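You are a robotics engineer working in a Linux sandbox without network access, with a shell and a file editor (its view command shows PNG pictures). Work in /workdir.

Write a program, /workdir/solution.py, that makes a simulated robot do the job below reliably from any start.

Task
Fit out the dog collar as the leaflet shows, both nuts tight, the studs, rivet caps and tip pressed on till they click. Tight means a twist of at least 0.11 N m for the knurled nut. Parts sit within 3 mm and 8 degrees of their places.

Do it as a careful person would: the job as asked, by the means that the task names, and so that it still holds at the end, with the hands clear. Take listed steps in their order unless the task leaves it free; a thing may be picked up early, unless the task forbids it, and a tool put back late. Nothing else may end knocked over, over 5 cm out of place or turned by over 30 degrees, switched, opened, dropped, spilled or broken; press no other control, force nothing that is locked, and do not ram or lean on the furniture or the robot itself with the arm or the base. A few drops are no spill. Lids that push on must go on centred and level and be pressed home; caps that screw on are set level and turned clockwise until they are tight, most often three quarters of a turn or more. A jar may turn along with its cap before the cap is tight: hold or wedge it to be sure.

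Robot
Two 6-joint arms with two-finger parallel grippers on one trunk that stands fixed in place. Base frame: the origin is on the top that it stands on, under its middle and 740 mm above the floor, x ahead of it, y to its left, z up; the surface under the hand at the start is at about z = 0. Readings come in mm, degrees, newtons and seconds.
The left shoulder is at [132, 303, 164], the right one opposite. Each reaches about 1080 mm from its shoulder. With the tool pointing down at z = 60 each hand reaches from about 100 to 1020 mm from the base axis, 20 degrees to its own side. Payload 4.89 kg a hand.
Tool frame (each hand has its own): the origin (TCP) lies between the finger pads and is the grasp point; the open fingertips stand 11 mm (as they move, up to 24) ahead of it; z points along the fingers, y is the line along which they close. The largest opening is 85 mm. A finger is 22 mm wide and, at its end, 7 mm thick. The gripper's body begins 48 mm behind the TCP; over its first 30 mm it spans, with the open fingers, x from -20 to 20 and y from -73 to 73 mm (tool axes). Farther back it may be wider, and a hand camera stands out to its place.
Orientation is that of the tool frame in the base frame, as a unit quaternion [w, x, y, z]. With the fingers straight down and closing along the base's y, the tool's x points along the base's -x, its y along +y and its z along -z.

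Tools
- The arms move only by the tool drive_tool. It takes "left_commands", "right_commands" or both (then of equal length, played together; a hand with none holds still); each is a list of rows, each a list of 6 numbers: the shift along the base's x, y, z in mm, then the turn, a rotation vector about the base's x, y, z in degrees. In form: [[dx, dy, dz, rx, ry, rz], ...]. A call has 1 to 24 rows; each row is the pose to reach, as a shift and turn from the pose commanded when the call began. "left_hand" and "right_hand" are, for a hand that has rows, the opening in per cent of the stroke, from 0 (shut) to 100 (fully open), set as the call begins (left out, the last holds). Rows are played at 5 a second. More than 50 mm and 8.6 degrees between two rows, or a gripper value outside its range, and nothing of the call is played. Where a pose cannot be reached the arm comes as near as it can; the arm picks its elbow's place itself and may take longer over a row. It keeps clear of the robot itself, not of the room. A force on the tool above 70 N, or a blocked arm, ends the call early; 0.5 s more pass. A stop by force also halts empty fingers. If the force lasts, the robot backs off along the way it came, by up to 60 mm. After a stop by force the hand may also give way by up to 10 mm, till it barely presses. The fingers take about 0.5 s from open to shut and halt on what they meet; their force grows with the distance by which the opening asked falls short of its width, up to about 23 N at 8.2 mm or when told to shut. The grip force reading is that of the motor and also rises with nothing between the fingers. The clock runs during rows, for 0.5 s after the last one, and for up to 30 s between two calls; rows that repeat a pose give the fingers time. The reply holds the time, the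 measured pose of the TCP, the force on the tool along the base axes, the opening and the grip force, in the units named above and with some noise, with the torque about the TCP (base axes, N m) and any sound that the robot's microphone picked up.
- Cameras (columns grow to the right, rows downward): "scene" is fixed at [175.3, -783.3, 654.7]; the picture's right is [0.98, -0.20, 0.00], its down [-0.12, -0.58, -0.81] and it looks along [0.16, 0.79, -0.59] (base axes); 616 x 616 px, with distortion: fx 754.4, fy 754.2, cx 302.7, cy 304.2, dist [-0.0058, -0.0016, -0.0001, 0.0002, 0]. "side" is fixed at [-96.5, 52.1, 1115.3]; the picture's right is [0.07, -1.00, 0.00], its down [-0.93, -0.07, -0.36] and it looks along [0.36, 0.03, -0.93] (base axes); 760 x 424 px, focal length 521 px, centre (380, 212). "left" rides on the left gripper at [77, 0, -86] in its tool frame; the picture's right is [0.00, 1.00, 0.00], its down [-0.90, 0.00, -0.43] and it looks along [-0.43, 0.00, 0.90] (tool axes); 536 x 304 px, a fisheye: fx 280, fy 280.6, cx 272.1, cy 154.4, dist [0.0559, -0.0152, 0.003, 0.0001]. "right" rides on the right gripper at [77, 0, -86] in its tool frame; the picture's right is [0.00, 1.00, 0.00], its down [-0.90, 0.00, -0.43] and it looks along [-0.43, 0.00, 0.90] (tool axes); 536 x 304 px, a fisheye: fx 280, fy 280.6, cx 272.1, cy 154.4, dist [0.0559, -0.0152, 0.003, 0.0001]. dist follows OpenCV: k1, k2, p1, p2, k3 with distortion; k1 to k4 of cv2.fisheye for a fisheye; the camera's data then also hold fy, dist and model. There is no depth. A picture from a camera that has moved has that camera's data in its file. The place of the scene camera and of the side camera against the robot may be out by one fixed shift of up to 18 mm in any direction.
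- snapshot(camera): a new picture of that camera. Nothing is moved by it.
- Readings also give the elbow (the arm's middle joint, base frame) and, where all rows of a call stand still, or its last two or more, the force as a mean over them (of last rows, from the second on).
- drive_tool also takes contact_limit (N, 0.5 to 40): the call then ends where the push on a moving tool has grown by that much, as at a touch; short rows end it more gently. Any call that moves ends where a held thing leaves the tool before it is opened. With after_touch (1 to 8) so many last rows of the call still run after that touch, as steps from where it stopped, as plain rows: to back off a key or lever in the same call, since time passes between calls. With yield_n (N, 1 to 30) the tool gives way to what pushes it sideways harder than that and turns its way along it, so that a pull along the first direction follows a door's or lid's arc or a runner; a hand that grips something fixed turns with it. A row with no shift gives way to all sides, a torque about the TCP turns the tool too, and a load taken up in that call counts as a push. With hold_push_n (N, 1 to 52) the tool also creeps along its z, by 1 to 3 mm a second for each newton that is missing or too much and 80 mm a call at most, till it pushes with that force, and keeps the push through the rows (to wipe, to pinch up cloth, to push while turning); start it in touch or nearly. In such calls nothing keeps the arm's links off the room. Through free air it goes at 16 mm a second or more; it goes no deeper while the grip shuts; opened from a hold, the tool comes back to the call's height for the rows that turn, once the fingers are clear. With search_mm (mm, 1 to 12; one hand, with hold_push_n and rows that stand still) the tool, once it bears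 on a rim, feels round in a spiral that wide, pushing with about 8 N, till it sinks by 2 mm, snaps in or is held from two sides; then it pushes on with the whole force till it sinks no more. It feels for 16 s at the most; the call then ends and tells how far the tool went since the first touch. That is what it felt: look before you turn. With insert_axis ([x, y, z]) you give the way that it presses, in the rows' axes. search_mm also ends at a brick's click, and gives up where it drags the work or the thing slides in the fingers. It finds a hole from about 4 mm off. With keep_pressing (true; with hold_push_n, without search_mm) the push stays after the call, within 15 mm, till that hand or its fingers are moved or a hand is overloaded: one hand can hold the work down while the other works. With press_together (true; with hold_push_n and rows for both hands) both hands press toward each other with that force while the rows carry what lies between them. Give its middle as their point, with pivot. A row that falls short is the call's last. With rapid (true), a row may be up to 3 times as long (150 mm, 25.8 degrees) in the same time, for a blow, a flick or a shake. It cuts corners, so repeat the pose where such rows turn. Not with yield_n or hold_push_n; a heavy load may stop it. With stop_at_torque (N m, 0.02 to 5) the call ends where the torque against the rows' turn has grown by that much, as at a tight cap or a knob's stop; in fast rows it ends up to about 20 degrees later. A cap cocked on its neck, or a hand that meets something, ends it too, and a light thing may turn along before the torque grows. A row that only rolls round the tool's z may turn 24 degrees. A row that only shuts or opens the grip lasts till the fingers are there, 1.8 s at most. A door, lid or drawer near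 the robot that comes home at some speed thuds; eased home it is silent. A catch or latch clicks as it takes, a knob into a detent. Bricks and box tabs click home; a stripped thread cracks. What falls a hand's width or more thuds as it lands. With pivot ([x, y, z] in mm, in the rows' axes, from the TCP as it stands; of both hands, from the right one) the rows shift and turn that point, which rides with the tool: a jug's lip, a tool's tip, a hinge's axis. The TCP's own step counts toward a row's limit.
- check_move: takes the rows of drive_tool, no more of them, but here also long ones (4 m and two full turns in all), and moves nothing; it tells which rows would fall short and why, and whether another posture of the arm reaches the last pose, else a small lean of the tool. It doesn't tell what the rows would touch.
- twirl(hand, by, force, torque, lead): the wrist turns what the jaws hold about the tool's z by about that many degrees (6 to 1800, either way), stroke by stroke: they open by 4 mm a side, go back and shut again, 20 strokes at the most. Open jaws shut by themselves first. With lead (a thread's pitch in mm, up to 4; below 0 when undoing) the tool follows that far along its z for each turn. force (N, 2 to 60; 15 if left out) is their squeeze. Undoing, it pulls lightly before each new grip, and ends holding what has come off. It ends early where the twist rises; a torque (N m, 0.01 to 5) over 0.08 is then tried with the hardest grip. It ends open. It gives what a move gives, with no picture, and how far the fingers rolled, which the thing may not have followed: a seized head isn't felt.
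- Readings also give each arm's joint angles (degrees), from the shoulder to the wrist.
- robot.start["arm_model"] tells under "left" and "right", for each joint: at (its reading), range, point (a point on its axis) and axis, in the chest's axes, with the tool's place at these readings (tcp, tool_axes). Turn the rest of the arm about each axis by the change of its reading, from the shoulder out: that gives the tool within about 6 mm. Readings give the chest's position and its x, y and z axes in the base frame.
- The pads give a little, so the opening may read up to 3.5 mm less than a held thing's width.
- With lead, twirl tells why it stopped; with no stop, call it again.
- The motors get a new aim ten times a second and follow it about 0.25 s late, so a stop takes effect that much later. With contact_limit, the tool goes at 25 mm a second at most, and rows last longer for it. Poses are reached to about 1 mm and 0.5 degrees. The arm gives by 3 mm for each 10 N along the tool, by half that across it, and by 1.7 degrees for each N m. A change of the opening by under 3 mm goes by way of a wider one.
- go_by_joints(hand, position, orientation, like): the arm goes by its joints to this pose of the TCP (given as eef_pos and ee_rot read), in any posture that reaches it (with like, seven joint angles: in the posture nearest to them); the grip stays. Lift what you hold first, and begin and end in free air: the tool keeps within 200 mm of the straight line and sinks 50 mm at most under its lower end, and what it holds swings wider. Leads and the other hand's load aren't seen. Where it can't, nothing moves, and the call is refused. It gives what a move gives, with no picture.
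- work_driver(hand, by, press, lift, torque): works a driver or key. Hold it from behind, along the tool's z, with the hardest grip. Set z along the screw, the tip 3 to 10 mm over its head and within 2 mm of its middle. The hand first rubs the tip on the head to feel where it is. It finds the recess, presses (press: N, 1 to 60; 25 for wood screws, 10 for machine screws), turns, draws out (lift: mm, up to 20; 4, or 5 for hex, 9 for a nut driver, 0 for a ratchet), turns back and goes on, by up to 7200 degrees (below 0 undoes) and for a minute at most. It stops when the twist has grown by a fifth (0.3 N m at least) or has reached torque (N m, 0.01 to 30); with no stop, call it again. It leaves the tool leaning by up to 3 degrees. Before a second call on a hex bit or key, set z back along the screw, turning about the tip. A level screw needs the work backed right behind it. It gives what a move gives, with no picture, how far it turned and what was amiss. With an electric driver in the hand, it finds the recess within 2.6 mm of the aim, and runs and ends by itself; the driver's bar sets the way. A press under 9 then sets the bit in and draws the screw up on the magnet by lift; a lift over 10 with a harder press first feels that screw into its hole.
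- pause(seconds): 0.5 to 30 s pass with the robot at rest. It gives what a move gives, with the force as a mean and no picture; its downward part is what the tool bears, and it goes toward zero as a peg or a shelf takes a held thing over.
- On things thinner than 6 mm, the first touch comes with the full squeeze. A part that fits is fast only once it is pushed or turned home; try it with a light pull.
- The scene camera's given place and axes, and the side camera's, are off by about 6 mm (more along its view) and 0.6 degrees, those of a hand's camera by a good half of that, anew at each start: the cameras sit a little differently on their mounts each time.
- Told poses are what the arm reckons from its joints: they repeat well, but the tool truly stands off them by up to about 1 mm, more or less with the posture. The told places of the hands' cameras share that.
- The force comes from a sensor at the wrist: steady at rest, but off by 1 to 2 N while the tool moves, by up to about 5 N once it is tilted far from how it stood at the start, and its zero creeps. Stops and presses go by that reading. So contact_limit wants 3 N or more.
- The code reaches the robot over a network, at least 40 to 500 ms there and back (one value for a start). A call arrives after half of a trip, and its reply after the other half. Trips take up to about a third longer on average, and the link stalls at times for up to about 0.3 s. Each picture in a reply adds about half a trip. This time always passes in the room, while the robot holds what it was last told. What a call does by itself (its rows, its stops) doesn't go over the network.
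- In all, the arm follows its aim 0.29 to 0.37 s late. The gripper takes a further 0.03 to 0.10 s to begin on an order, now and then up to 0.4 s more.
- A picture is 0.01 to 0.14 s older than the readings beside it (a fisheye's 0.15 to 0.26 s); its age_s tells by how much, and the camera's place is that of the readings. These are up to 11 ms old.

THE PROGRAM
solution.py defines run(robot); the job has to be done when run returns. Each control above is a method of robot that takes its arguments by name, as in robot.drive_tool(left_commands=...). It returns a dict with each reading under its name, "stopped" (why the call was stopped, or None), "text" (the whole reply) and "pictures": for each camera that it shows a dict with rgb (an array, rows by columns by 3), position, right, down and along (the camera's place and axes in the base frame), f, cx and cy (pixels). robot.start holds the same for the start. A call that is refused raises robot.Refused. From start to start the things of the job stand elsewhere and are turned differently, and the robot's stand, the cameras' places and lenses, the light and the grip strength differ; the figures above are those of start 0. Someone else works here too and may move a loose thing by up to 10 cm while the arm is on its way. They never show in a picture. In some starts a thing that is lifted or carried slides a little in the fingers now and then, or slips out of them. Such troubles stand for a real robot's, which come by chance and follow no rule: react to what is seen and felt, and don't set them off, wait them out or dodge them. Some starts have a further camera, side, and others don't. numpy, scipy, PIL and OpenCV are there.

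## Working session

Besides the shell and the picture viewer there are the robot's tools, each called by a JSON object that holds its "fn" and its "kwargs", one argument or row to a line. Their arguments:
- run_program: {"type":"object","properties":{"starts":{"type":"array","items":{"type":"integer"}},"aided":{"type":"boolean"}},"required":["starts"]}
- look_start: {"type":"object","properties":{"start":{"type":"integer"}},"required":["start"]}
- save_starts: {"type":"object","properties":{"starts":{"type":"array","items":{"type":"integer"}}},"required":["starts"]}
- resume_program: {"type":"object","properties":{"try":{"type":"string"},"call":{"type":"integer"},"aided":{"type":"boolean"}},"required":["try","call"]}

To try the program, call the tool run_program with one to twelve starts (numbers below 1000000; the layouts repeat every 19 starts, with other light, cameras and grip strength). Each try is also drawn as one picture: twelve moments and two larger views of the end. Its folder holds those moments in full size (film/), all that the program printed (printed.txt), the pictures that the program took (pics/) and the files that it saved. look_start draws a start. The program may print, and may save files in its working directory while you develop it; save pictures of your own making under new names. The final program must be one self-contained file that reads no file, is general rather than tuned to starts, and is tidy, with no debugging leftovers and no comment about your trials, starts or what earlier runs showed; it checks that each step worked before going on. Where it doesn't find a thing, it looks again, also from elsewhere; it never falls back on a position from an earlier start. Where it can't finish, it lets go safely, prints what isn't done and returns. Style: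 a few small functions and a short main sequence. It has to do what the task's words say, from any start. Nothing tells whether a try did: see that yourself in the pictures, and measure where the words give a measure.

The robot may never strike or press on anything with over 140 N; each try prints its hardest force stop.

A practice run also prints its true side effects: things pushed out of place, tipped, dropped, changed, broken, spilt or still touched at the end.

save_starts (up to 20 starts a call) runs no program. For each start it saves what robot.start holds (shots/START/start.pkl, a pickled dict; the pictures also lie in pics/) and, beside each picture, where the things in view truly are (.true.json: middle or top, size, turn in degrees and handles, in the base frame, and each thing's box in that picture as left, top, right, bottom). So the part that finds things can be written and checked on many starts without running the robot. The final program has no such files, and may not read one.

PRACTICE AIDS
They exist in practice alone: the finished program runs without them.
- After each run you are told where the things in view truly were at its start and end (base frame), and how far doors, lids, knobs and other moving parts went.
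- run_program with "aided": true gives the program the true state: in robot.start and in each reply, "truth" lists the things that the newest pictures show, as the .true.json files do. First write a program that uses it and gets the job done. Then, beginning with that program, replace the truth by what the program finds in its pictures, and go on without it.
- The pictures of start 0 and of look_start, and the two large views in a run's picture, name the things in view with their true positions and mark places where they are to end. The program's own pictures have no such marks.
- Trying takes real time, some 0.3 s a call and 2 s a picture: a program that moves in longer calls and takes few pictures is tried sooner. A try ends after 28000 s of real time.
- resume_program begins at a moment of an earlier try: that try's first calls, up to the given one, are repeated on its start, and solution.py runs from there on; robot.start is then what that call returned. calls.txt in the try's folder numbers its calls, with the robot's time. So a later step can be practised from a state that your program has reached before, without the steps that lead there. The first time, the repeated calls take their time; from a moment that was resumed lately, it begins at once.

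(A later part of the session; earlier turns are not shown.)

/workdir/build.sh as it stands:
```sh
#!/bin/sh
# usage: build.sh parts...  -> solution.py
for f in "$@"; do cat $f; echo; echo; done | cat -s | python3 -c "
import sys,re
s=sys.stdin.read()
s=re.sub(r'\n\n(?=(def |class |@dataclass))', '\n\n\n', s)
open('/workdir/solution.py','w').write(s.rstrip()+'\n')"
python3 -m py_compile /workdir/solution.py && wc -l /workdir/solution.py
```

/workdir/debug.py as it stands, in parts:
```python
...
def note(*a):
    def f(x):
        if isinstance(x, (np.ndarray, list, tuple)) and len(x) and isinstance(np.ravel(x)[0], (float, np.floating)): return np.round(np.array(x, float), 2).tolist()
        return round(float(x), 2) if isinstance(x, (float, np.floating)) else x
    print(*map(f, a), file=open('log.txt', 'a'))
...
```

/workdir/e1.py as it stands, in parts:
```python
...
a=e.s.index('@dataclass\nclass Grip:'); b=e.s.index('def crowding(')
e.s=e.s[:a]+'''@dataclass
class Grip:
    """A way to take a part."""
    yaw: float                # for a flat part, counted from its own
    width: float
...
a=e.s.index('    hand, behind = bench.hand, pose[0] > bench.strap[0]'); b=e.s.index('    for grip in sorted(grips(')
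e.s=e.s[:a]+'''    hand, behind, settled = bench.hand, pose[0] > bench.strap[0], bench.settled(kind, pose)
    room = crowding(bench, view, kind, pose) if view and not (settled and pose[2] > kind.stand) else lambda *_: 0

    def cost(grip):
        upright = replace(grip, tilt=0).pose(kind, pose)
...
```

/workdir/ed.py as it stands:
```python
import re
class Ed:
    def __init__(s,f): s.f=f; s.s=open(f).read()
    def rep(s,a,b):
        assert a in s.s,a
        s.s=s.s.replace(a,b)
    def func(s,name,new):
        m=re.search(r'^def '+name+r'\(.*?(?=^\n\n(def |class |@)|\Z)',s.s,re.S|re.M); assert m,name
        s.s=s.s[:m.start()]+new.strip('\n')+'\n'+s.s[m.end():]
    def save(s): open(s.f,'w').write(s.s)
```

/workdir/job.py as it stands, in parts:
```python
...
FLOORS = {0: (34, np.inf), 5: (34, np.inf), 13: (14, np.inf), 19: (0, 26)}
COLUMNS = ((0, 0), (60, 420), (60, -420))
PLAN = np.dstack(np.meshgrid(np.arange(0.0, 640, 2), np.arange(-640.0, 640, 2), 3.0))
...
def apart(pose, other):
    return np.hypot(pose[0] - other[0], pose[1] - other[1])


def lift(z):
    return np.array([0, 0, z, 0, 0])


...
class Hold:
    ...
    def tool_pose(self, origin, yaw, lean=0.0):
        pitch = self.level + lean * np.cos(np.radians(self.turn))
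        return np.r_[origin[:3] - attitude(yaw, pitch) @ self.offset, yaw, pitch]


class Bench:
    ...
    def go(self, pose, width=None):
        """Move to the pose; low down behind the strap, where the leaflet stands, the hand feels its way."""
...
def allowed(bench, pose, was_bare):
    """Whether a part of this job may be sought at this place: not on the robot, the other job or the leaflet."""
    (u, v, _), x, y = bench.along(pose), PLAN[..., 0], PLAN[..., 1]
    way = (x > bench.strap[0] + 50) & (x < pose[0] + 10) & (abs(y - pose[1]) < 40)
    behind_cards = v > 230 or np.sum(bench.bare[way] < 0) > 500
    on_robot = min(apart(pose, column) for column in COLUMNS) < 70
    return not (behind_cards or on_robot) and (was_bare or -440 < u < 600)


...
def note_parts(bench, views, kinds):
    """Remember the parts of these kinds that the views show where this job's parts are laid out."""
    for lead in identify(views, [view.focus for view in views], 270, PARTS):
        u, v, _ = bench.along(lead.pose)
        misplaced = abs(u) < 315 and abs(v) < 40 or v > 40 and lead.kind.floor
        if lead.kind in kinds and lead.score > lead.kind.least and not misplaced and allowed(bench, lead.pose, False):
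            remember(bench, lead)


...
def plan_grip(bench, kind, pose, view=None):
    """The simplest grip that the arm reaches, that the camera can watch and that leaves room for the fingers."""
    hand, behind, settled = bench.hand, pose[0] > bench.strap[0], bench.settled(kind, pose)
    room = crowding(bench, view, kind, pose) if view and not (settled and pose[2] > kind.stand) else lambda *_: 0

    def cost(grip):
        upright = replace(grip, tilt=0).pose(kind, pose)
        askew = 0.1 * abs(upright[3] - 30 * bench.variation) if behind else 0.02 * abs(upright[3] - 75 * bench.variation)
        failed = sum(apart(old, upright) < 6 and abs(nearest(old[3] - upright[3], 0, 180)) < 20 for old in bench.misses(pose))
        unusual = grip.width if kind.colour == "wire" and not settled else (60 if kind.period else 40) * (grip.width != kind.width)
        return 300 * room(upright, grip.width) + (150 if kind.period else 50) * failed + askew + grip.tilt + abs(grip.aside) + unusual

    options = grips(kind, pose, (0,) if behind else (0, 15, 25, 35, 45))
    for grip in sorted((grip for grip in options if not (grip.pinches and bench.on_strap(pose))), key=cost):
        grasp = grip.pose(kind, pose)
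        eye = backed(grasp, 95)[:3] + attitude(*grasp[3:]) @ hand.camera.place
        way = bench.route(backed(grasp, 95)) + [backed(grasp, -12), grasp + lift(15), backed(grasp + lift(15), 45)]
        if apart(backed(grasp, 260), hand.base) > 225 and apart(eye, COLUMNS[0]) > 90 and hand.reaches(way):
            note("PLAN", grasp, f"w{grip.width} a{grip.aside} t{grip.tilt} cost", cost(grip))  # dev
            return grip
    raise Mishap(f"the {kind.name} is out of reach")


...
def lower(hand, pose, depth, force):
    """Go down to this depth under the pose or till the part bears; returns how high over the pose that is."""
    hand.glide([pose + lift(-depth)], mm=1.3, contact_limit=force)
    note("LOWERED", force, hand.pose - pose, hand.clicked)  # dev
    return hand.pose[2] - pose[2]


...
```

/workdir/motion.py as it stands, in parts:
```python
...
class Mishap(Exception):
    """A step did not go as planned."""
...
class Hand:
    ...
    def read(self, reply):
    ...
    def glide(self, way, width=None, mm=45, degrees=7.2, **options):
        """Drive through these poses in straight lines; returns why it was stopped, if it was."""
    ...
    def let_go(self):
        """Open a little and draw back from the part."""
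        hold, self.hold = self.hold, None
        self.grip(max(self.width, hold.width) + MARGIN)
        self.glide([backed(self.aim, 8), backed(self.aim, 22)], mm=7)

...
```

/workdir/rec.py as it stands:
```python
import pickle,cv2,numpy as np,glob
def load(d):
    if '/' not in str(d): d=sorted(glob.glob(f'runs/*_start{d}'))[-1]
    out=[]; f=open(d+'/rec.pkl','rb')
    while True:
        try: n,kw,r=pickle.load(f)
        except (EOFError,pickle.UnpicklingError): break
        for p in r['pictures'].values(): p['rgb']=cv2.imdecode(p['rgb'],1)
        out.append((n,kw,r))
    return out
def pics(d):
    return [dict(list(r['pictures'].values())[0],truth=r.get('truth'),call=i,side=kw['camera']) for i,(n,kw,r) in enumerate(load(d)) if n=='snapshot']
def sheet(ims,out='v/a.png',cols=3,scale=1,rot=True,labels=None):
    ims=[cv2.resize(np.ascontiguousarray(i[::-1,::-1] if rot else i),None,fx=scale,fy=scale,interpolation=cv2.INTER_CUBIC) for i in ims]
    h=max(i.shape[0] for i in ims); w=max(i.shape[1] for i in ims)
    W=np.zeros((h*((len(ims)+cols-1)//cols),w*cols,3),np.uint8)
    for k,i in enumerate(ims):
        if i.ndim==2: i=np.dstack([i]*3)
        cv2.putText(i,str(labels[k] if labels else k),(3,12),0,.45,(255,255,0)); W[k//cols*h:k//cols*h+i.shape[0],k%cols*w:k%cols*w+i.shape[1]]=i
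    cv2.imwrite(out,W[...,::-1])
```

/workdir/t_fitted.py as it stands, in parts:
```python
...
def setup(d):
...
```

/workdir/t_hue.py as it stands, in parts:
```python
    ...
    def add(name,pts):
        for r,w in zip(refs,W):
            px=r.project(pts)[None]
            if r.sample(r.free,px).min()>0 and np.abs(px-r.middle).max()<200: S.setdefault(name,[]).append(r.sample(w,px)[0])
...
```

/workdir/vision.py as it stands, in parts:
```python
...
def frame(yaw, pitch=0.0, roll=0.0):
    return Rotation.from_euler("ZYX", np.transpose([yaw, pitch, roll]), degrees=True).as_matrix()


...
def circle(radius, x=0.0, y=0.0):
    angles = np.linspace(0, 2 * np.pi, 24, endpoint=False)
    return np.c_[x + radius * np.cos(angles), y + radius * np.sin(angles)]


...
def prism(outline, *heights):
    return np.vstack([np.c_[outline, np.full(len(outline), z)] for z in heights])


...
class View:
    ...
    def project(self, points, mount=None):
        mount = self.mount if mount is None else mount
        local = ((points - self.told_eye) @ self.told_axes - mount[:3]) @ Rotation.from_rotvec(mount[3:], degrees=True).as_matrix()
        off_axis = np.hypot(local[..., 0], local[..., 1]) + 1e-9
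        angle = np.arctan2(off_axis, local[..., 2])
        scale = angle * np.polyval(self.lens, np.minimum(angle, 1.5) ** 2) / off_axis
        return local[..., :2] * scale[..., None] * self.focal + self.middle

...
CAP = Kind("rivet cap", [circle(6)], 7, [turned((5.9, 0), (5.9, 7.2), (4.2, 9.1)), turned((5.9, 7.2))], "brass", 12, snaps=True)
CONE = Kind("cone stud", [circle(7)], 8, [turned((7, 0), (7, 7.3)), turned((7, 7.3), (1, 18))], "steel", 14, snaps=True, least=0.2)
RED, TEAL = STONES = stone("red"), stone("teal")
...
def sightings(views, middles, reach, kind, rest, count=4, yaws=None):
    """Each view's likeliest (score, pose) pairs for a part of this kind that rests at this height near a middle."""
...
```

View /workdir/runs/043_start271/film.png

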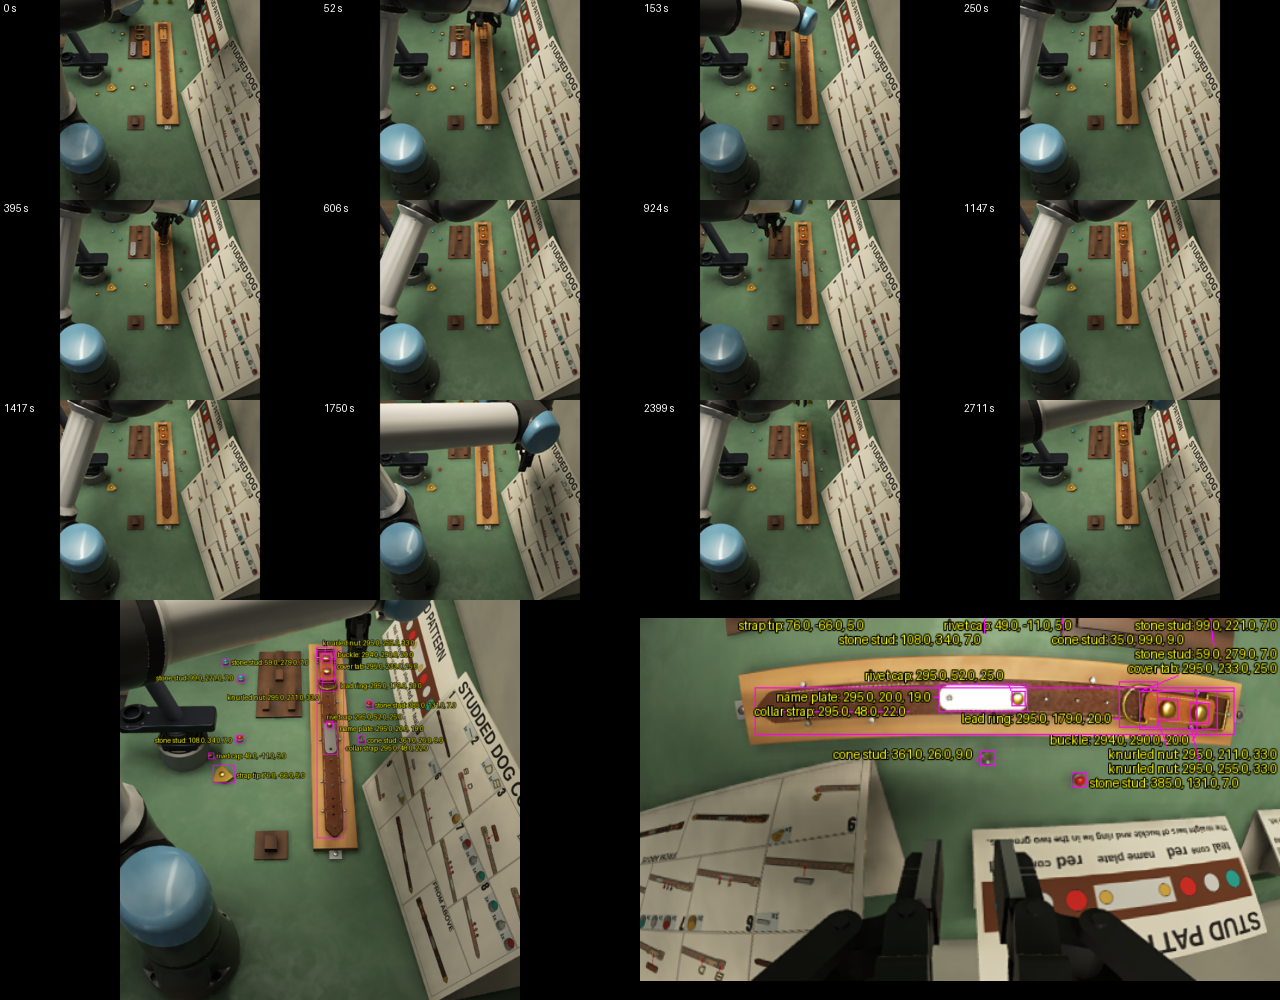

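```bash
cd /workdir && tail -8 runs/043_start271/log.txt | cut -c1-220; cat > a_.py <<'EOF'
import sys,glob; sys.argv=['x']
exec(open('/workdir/t_fitted.py').read().split("if __name__")[0])
bench,mk,refs,L=setup('runs/043_start271'); ims=[]; n=0
for i,l in enumerate(L):
    m=re.match(r'  #(\d+) picture (\d+)',l)
    if m and L[i+1].startswith('AGAIN') and n<9:
        n+=1; v=mk(int(m[2])); c,r=v.project(np.array([20,0,0.]))
        if not(30<c<500 and 10<r<290): continue
        im=cv2.resize(cv2.getRectSubPix(v.rgb,(130,130),(float(c),float(r))),(520,520),interpolation=cv2.INTER_CUBIC)
        for R,col in ((40,(255,0,0)),(70,(255,255,0))):
            cv2.polylines(im,[np.int32((v.project(prism(circle(R),0))-(c,r))*4+260)],True,col,1)
        ims.append(im); print(v.eye,[f'{s:.2f} {p[:2]}' for s,p in sightings([v],[np.array([49,-11,0.])],30,CAP,0,2)])
sheet(ims,'v/a.png',3,rot=False)
EOF
python3 a_.py
```

```text
PICK FAILED no rivet cap is there [159.48, 174.36, 5.0, 0.0, 0.0]
  #1909 2704.4 1 r [159.2, 174.7, 126.3] -75 F [-1.9, -0.6, -0.2] Mz 0.0 w 21.1 0.1 
PLAN [163.71, 118.95, 39.2, 0.0, 0.0] w12 a0 t0 cost 0.0
  #1911 2707.7 12 r [163.9, 119.0, 134.0] 0 F [-1.5, 0.7, -0.4] Mz 0.01 w 21.1 0.0 
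  #1912 picture 451
PICK FAILED no rivet cap is there [163.71, 118.95, 13.0, 0.0, 0.0]
MISHAP no rivet cap was found
  #1913 2710.5 9 r [330.1, -0.7, 250.1] 0 F [-1.7, -0.5, -0.6] Mz -0.01 w 21.1 0.0 
[ 321.13 -112.02  371.98] ['0.56 [ 50.3 -11. ]', '0.16 [ 77.68 -44.89]']
[320.43  97.28 372.18] ['0.53 [ 50.3 -11. ]', '0.20 [ 79.   -44.91]']
[ 337.92 -311.88  372.06] ['0.57 [ 52.91 -13.61]', '0.24 [ 76.38 -44.9 ]']
[320.11 298.21 372.29] ['0.41 [ 50.3 -12.3]', '0.20 [ 81.62 -44.92]']
```

View /workdir/v/a.png

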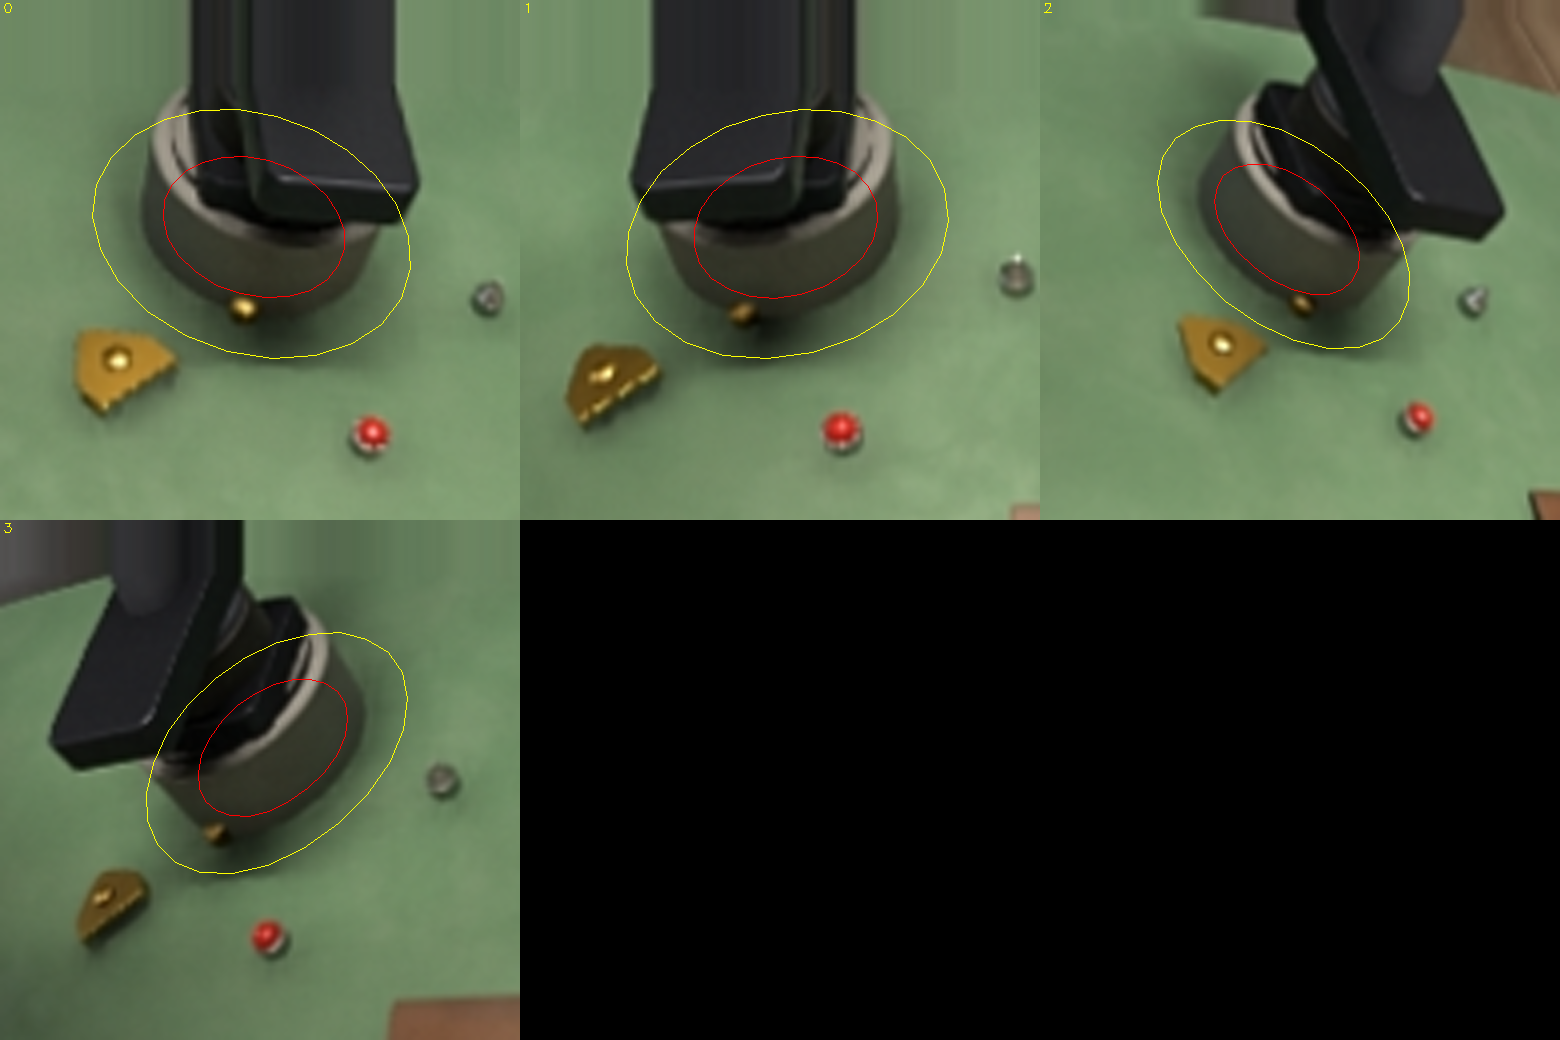

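```bash
cd /workdir && cat > a_.py <<'EOF'
import sys,glob; sys.argv=['x']
exec(open('/workdir/t_fitted.py').read().split("if __name__")[0])
from scipy.optimize import least_squares
bench,mk,refs,L=setup('runs/043_start271'); V=[]; n=0
for i,l in enumerate(L):
    m=re.match(r'  #(\d+) picture (\d+)',l)
    if m and L[i+1].startswith('AGAIN') and n<9:
        n+=1; v=mk(int(m[2])); c,r=v.project(np.array([20,0,0.]))
        if 30<c<500 and 10<r<290: V.append((v,np.array([c,r])))
def tri(obs):
    f=lambda p:np.concatenate([(V[k][0].project(p)-V[k][1])*4+260-np.array(x) for k,x in obs.items()])
    r=least_squares(f,[40,0,60.]); return r.x,np.abs(r.fun).max()
print('top -y',tri({0:(272,178),1:(117,183),2:(372,200),3:(52,222)}))
print('top +y',tri({0:(415,183),1:(272,172),2:(462,212),3:(148,200)}))
print('bot +y',tri({0:(408,222),2:(442,240)}))
print('rim',tri({0:(300,243),1:(225,243)}))
for p in [(-30,0),(0,0),(30,0)]: pass
ims=[v.rgb for v,_ in V[2:]]+[refs[2].rgb,refs[1].rgb]
sheet(ims,'v/a.png',2,1.4)
EOF
python3 a_.py; grep -h -B1 "^PLAN" runs/043_start2{71,74,79,80}/log.txt | grep "^PLAN" | python3 -c "
import sys,re,ast,numpy as np
seen=set()
for l in sys.stdin:
    p=ast.literal_eval(re.search(r'\[.*?\]',l)[0]); k=(round(p[0],-1),round(p[1],-1),p[3],p[4])
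    if np.hypot(*p[:2])<135 and k not in seen: seen.add(k); print(l.strip())"
```

```text
top -y (array([ 71.01, -23.55, 105.39]), np.float64(2.9509876232634156))
top +y (array([ 68.84,  25.46, 105.42]), np.float64(6.0217277657679915))
bot +y (array([68.02, 28.81, 86.1 ]), np.float64(0.33419325961989443))
rim (array([54.22, -0.01, 53.44]), np.float64(0.5345698700118646))
PLAN [25.79, -93.29, 26.2, 60.0, 0.0] w12 a0 t0 cost 1.2
PLAN [36.43, 98.13, 27.12, -75.0, 15.0] w12 a0 t15 cost 15.0
PLAN [108.15, 33.98, 26.2, -45.0, 0.0] w12 a0 t0 cost 0.9
PLAN [37.16, 99.02, 27.12, 0.0, 15.0] w12 a0 t15 cost 15.0
PLAN [44.29, 100.7, 26.2, 135.0, 0.0] w12 a-4 t0 cost 6.7
PLAN [79.73, 102.84, 26.19, 0.0, 0.0] w14.6 a0 t0 cost 0.0
PLAN [82.3, -19.26, 26.19, 135.0, 0.0] w14.6 a0 t0 cost 2.7
PLAN [109.51, 37.93, 36.6, 59.94, 15.0] w24 a0.0 t15 cost 16.2
PLAN [107.56, 38.14, 36.6, 58.47, 15.0] w24 a0.0 t15 cost 16.17
PLAN [14.03, -116.26, 26.19, 0.0, 0.0] w14.6 a0 t0 cost 0.0
```

View /workdir/v/a.png

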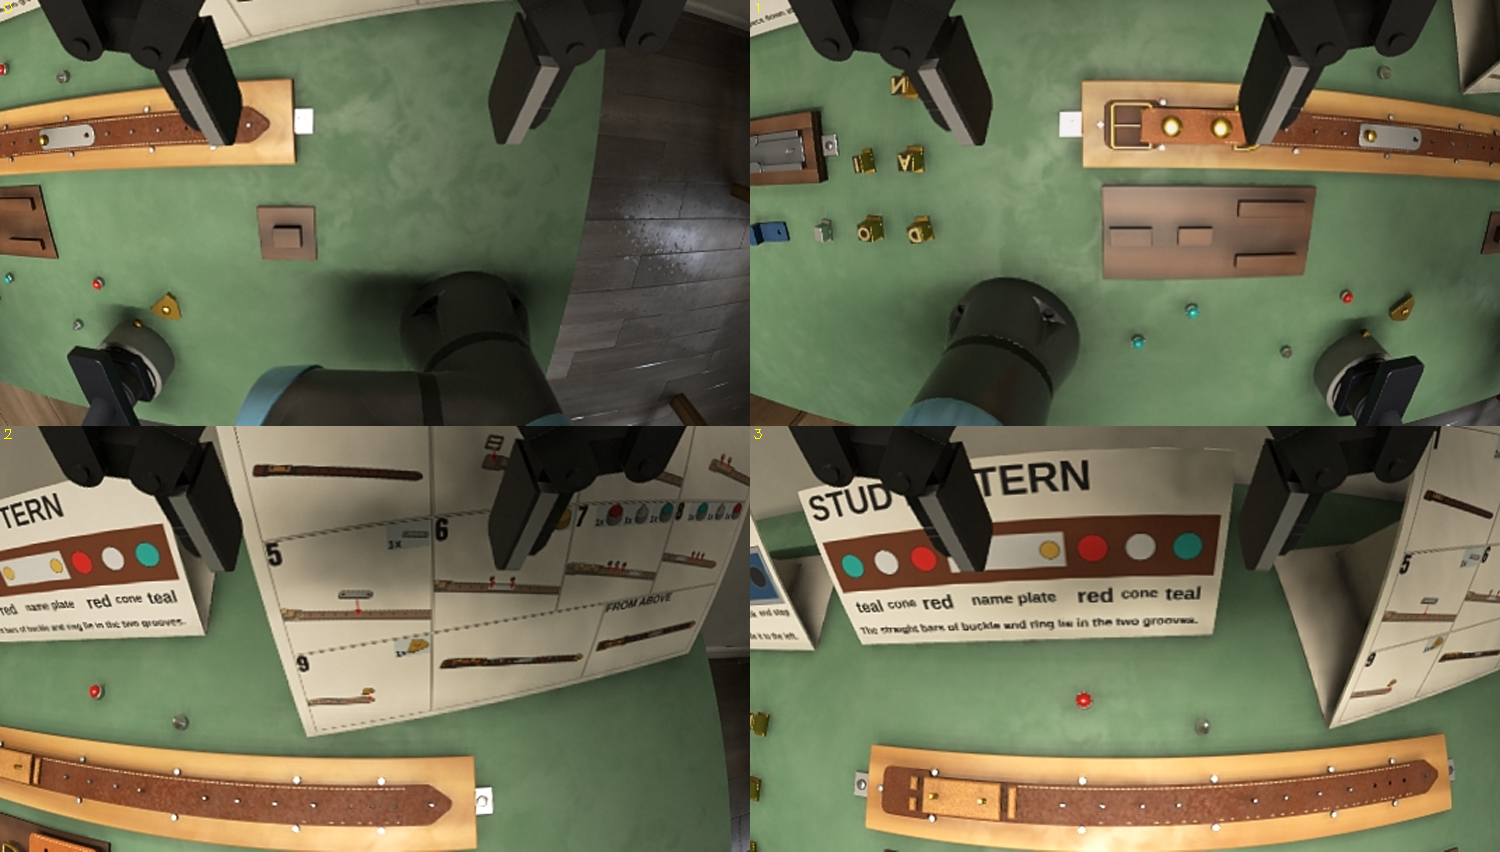

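```bash
cd /workdir && python3 - <<'EOF'
from ed import Ed
e=Ed('job.py')
e.rep("COLUMNS = ((0, 0), (60, 420), (60, -420))","POST = (0, 0)\nCOLUMNS = {POST: 45, (60, 420): 70, (60, -420): 70}  # the robot's own, with their radii")
e.rep("on_robot = min(apart(pose, column) for column in COLUMNS) < 70","on_robot = any(apart(pose, column) < radius for column, radius in COLUMNS.items())")
e.rep("or v > 40 and lead.kind.floor\n","or v > 40 and lead.kind.floor or apart(lead.pose, POST) < 70\n")
e.rep("apart(eye, COLUMNS[0]) > 90","apart(eye, POST) > 90")
e.save()
EOF
cat > postd.py <<'EOF'
STEPS = [s for s in STEPS if s[0] in (CAP, TEAL, CONE, RED)][1:5]
_aim = aim_at_seat
_done = set()
def aim_at_seat(bench, u, z):
    hand = bench.hand; hold, kind = hand.hold, hand.hold.kind
    rng = np.random.default_rng(int(abs(bench.strap[0] * 1e5 + u)))
    if u not in _done:
        _done.add(u)
        a, r = rng.uniform(-100, 100), rng.uniform(57, 68)
        pose = hold.tool_pose(np.r_[r * frame(a)[:2, 0], 0, 0, 0], 0)
        bench.go(pose + lift(60)); s = hand.glide([pose + lift(3)], mm=5, contact_limit=5); lower(hand, pose, 2, 3); hand.let_go()
        note("LEFT AT", r, a, pose, s)
        raise Mishap("left by the post")
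    return _aim(bench, u, z)
ATTEMPTS = 4
EOF
./build.sh vision.py motion.py job.py postd.py debug.py
```

```text
1378 /workdir/solution.py
```

{"fn": "run_program", "kwargs": {
  "starts": [5,8,13,1],
  "aided": true
}}

```text
start 5: the program ran to its end; ended at 526 s after 828 calls; force stops 0; side effects: none; picture: runs/044_start5/film.png
truly, at the start (base frame, mm): buckle middle [186.0, 289.0, 16.0], turned -90.0 degrees; lead ring middle [187.0, 225.0, 16.0], turned -90.0 degrees; cover tab middle [215.0, 147.0, 16.0], turned -90.0 degrees; name plate middle [159.0, 147.0, 15.0], turned -90.0 degrees; knurled nut middle [105.0, 259.0, 5.0], turned -8.0 degrees; rivet cap middle [214.0, -50.0, 5.0], turned -87.0 degrees; knurled nut middle [164.0, -65.0, 5.0], turned -146.0 degrees; rivet cap middle [26.0, -94.0, 5.0], turned -34.0 degrees; stone stud middle [99.0, 221.0, 7.0], turned 52.0 degrees; cone stud middle [35.0, 99.0, 9.0], turned 36.0 degrees; stone stud middle [385.0, 131.0, 7.0], turned -50.0 degrees; stone stud middle [108.0, 34.0, 7.0], turned 95.0 degrees; cone stud middle [361.0, 26.0, 9.0], turned -122.0 degrees; stone stud middle [59.0, 279.0, 7.0], turned -106.0 degrees; strap tip middle [76.0, -66.0, 5.0], turned -143.0 degrees; pattern card middle [506.0, 193.0, 76.0], turned -88.0 degrees
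truly, at the end (base frame, mm): buckle middle [186.0, 289.0, 16.0], turned -90.0 degrees; lead ring middle [187.0, 225.0, 16.0], turned -90.0 degrees; cover tab middle [215.0, 147.0, 16.0], turned -90.0 degrees; name plate middle [159.0, 147.0, 15.0], turned -90.0 degrees; knurled nut middle [105.0, 259.0, 5.0], turned -8.0 degrees; rivet cap middle [51.0, -44.0, 5.0], turned -83.0 degrees; knurled nut middle [164.0, -65.0, 5.0], turned -146.0 degrees; rivet cap middle [295.0, -13.0, 25.0], turned -4.0 degrees; stone stud middle [99.0, 221.0, 7.0], turned 52.0 degrees; cone stud middle [57.0, 18.0, 5.0], turned -5.0 degrees; stone stud middle [295.0, 80.0, 24.0], turned -35.0 degrees; stone stud middle [108.0, 34.0, 7.0], turned 95.0 degrees; cone stud middle [295.0, 112.0, 26.0], turned 26.0 degrees; stone stud middle [295.0, 144.0, 24.0], turned -145.0 degrees; strap tip middle [76.0, -66.0, 5.0], turned -143.0 degrees; collar strap middle [295.0, 47.0, 22.0], turned -90.0 degrees
real 827 from 12:17:48

start 8: the program ran to its end; ended at 406 s after 196 calls; force stops 0; side effects: none; picture: runs/044_start8/film.png
truly, at the start (base frame, mm): buckle middle [183.0, 302.0, 16.0], turned -90.0 degrees; lead ring middle [183.0, 238.0, 16.0], turned -90.0 degrees; cover tab middle [210.0, 160.0, 16.0], turned -90.0 degrees; name plate middle [154.0, 161.0, 15.0], turned -90.0 degrees; knurled nut middle [220.0, 367.0, 5.0], turned -38.0 degrees; rivet cap middle [365.0, 103.0, 5.0], turned 110.0 degrees; knurled nut middle [393.0, 292.0, 5.0], turned -156.0 degrees; rivet cap middle [49.0, 220.0, 5.0], turned -55.0 degrees; stone stud middle [397.0, -10.0, 7.0], turned 165.0 degrees; cone stud middle [405.0, 181.0, 9.0], turned -179.0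 degrees; stone stud middle [124.0, 61.0, 7.0], turned 85.0 degrees; stone stud middle [80.0, 104.0, 7.0], turned 78.0 degrees; cone stud middle [116.0, -90.0, 9.0], turned 59.0 degrees; stone stud middle [172.0, -159.0, 7.0], turned -164.0 degrees; strap tip middle [416.0, 11.0, 5.0], turned 36.0 degrees; letter n type middle [340.0, 510.0, 13.0], turned -94.0 degrees
truly, at the end (base frame, mm): buckle middle [183.0, 302.0, 16.0], turned -90.0 degrees; lead ring middle [183.0, 238.0, 16.0], turned -90.0 degrees; cover tab middle [210.0, 160.0, 16.0], turned -90.0 degrees; name plate middle [154.0, 161.0, 15.0], turned -90.0 degrees; knurled nut middle [220.0, 367.0, 5.0], turned -38.0 degrees; rivet cap middle [295.0, -12.0, 25.0], turned 113.0 degrees; knurled nut middle [393.0, 292.0, 5.0], turned -156.0 degrees; rivet cap middle [49.0, 220.0, 5.0], turned -55.0 degrees; stone stud middle [397.0, -10.0, 7.0], turned 165.0 degrees; cone stud middle [28.0, -51.0, 9.0], turned -177.0 degrees; stone stud middle [295.0, 81.0, 24.0], turned 108.0 degrees; stone stud middle [80.0, 104.0, 7.0], turned 78.0 degrees; cone stud middle [295.0, 113.0, 26.0], turned 74.0 degrees; stone stud middle [295.0, 145.0, 24.0], turned -150.0 degrees; strap tip middle [416.0, 11.0, 5.0], turned 36.0 degrees; collar strap middle [295.0, 48.0, 22.0], turned -90.0 degrees
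real 542 from 12:17:47

start 13: the program ran to its end; ended at 361 s after 212 calls; force stops 0; side effects: none; picture: runs/044_start13/film.png
truly, at the start (base frame, mm): buckle middle [161.0, 285.0, 16.0], turned -95.0 degrees; lead ring middle [155.0, 221.0, 16.0], turned -95.0 degrees; cover tab middle [176.0, 141.0, 16.0], turned -95.0 degrees; name plate middle [120.0, 147.0, 15.0], turned -95.0 degrees; knurled nut middle [353.0, 84.0, 5.0], turned 143.0 degrees; rivet cap middle [392.0, 293.0, 5.0], turned -87.0 degrees; knurled nut middle [382.0, 202.0, 5.0], turned -7.0 degrees; rivet cap middle [227.0, 408.0, 5.0], turned -75.0 degrees; stone stud middle [83.0, -19.0, 7.0], turned 144.0 degrees; cone stud middle [403.0, 36.0, 9.0], turned 9.0 degrees; stone stud middle [183.0, -84.0, 7.0], turned -31.0 degrees; stone stud middle [403.0, 112.0, 7.0], turned -126.0 degrees; cone stud middle [59.0, 147.0, 9.0], turned -114.0 degrees; stone stud middle [166.0, 29.0, 7.0], turned 41.0 degrees; strap tip middle [190.0, -24.0, 5.0], turned -20.0 degrees; pattern card middle [494.0, 620.0, 76.0], turned -90.0 degrees
truly, at the end (base frame, mm): buckle middle [161.0, 285.0, 16.0], turned -95.0 degrees; lead ring middle [155.0, 221.0, 16.0], turned -95.0 degrees; cover tab middle [176.0, 141.0, 16.0], turned -95.0 degrees; name plate middle [120.0, 147.0, 15.0], turned -95.0 degrees; knurled nut middle [353.0, 84.0, 5.0], turned 143.0 degrees; rivet cap middle [295.0, -13.0, 25.0], turned -72.0 degrees; knurled nut middle [382.0, 202.0, 5.0], turned -7.0 degrees; rivet cap middle [227.0, 408.0, 5.0], turned -75.0 degrees; stone stud middle [295.0, 144.0, 24.0], turned 23.0 degrees; cone stud middle [34.0, 47.0, 9.0], turned -21.0 degrees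; stone stud middle [183.0, -84.0, 7.0], turned -31.0 degrees; stone stud middle [295.0, 80.0, 24.0], turned -111.0 degrees; cone stud middle [295.0, 112.0, 26.0], turned -114.0 degrees; stone stud middle [166.0, 29.0, 7.0], turned 41.0 degrees; strap tip middle [190.0, -24.0, 5.0], turned -20.0 degrees; collar strap middle [295.0, 47.0, 22.0], turned -90.0 degrees
real 511 from 12:17:48

start 1: the program ran to its end; ended at 547 s after 856 calls; force stops 0; side effects: none; picture: runs/044_start1/film.png
truly, at the start (base frame, mm): buckle middle [178.0, 252.0, 16.0], turned -83.0 degrees; lead ring middle [185.0, 188.0, 16.0], turned -83.0 degrees; cover tab middle [222.0, 114.0, 16.0], turned -83.0 degrees; name plate middle [167.0, 107.0, 15.0], turned -83.0 degrees; knurled nut middle [409.0, 20.0, 5.0], turned -71.0 degrees; rivet cap middle [467.0, 152.0, 5.0], turned 19.0 degrees; knurled nut middle [280.0, 38.0, 5.0], turned -177.0 degrees; rivet cap middle [434.0, 192.0, 5.0], turned 159.0 degrees; stone stud middle [277.0, -6.0, 7.0], turned 71.0 degrees; cone stud middle [183.0, -62.0, 9.0], turned 38.0 degrees; stone stud middle [227.0, -139.0, 7.0], turned -173.0 degrees; stone stud middle [467.0, 19.0, 7.0], turned 36.0 degrees; cone stud middle [152.0, -292.0, 9.0], turned -23.0 degrees; stone stud middle [397.0, -81.0, 7.0], turned 162.0 degrees; strap tip middle [262.0, -320.0, 5.0], turned 1.0 degrees; leaflet middle [533.0, -274.0, 133.0], turned -89.0 degrees
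truly, at the end (base frame, mm): buckle middle [178.0, 252.0, 16.0], turned -83.0 degrees; lead ring middle [185.0, 188.0, 16.0], turned -83.0 degrees; cover tab middle [222.0, 114.0, 16.0], turned -83.0 degrees; name plate middle [167.0, 107.0, 15.0], turned -83.0 degrees; knurled nut middle [409.0, 20.0, 5.0], turned -71.0 degrees; rivet cap middle [25.0, -57.0, 5.0], turned -1.0 degrees; knurled nut middle [280.0, 38.0, 5.0], turned -177.0 degrees; rivet cap middle [345.0, -12.0, 25.0], turned -111.0 degrees; stone stud middle [345.0, 145.0, 24.0], turned 85.0 degrees; cone stud middle [345.0, 113.0, 26.0], turned 52.0 degrees; stone stud middle [227.0, -139.0, 7.0], turned -173.0 degrees; stone stud middle [345.0, 81.0, 24.0], turned 50.0 degrees; cone stud middle [-30.0, -20.0, 7.0], turned -146.0 degrees; stone stud middle [397.0, -81.0, 7.0], turned 162.0 degrees; strap tip middle [262.0, -320.0, 5.0], turned 1.0 degrees; collar strap middle [345.0, 48.0, 22.0], turned -90.0 degrees
real 856 from 12:17:48
```

```bash
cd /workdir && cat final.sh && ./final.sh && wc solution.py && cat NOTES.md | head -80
```

```text
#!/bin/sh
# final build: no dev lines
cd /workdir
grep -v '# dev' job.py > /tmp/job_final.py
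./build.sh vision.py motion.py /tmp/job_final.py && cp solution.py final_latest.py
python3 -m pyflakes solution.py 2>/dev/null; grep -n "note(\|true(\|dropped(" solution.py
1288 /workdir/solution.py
```

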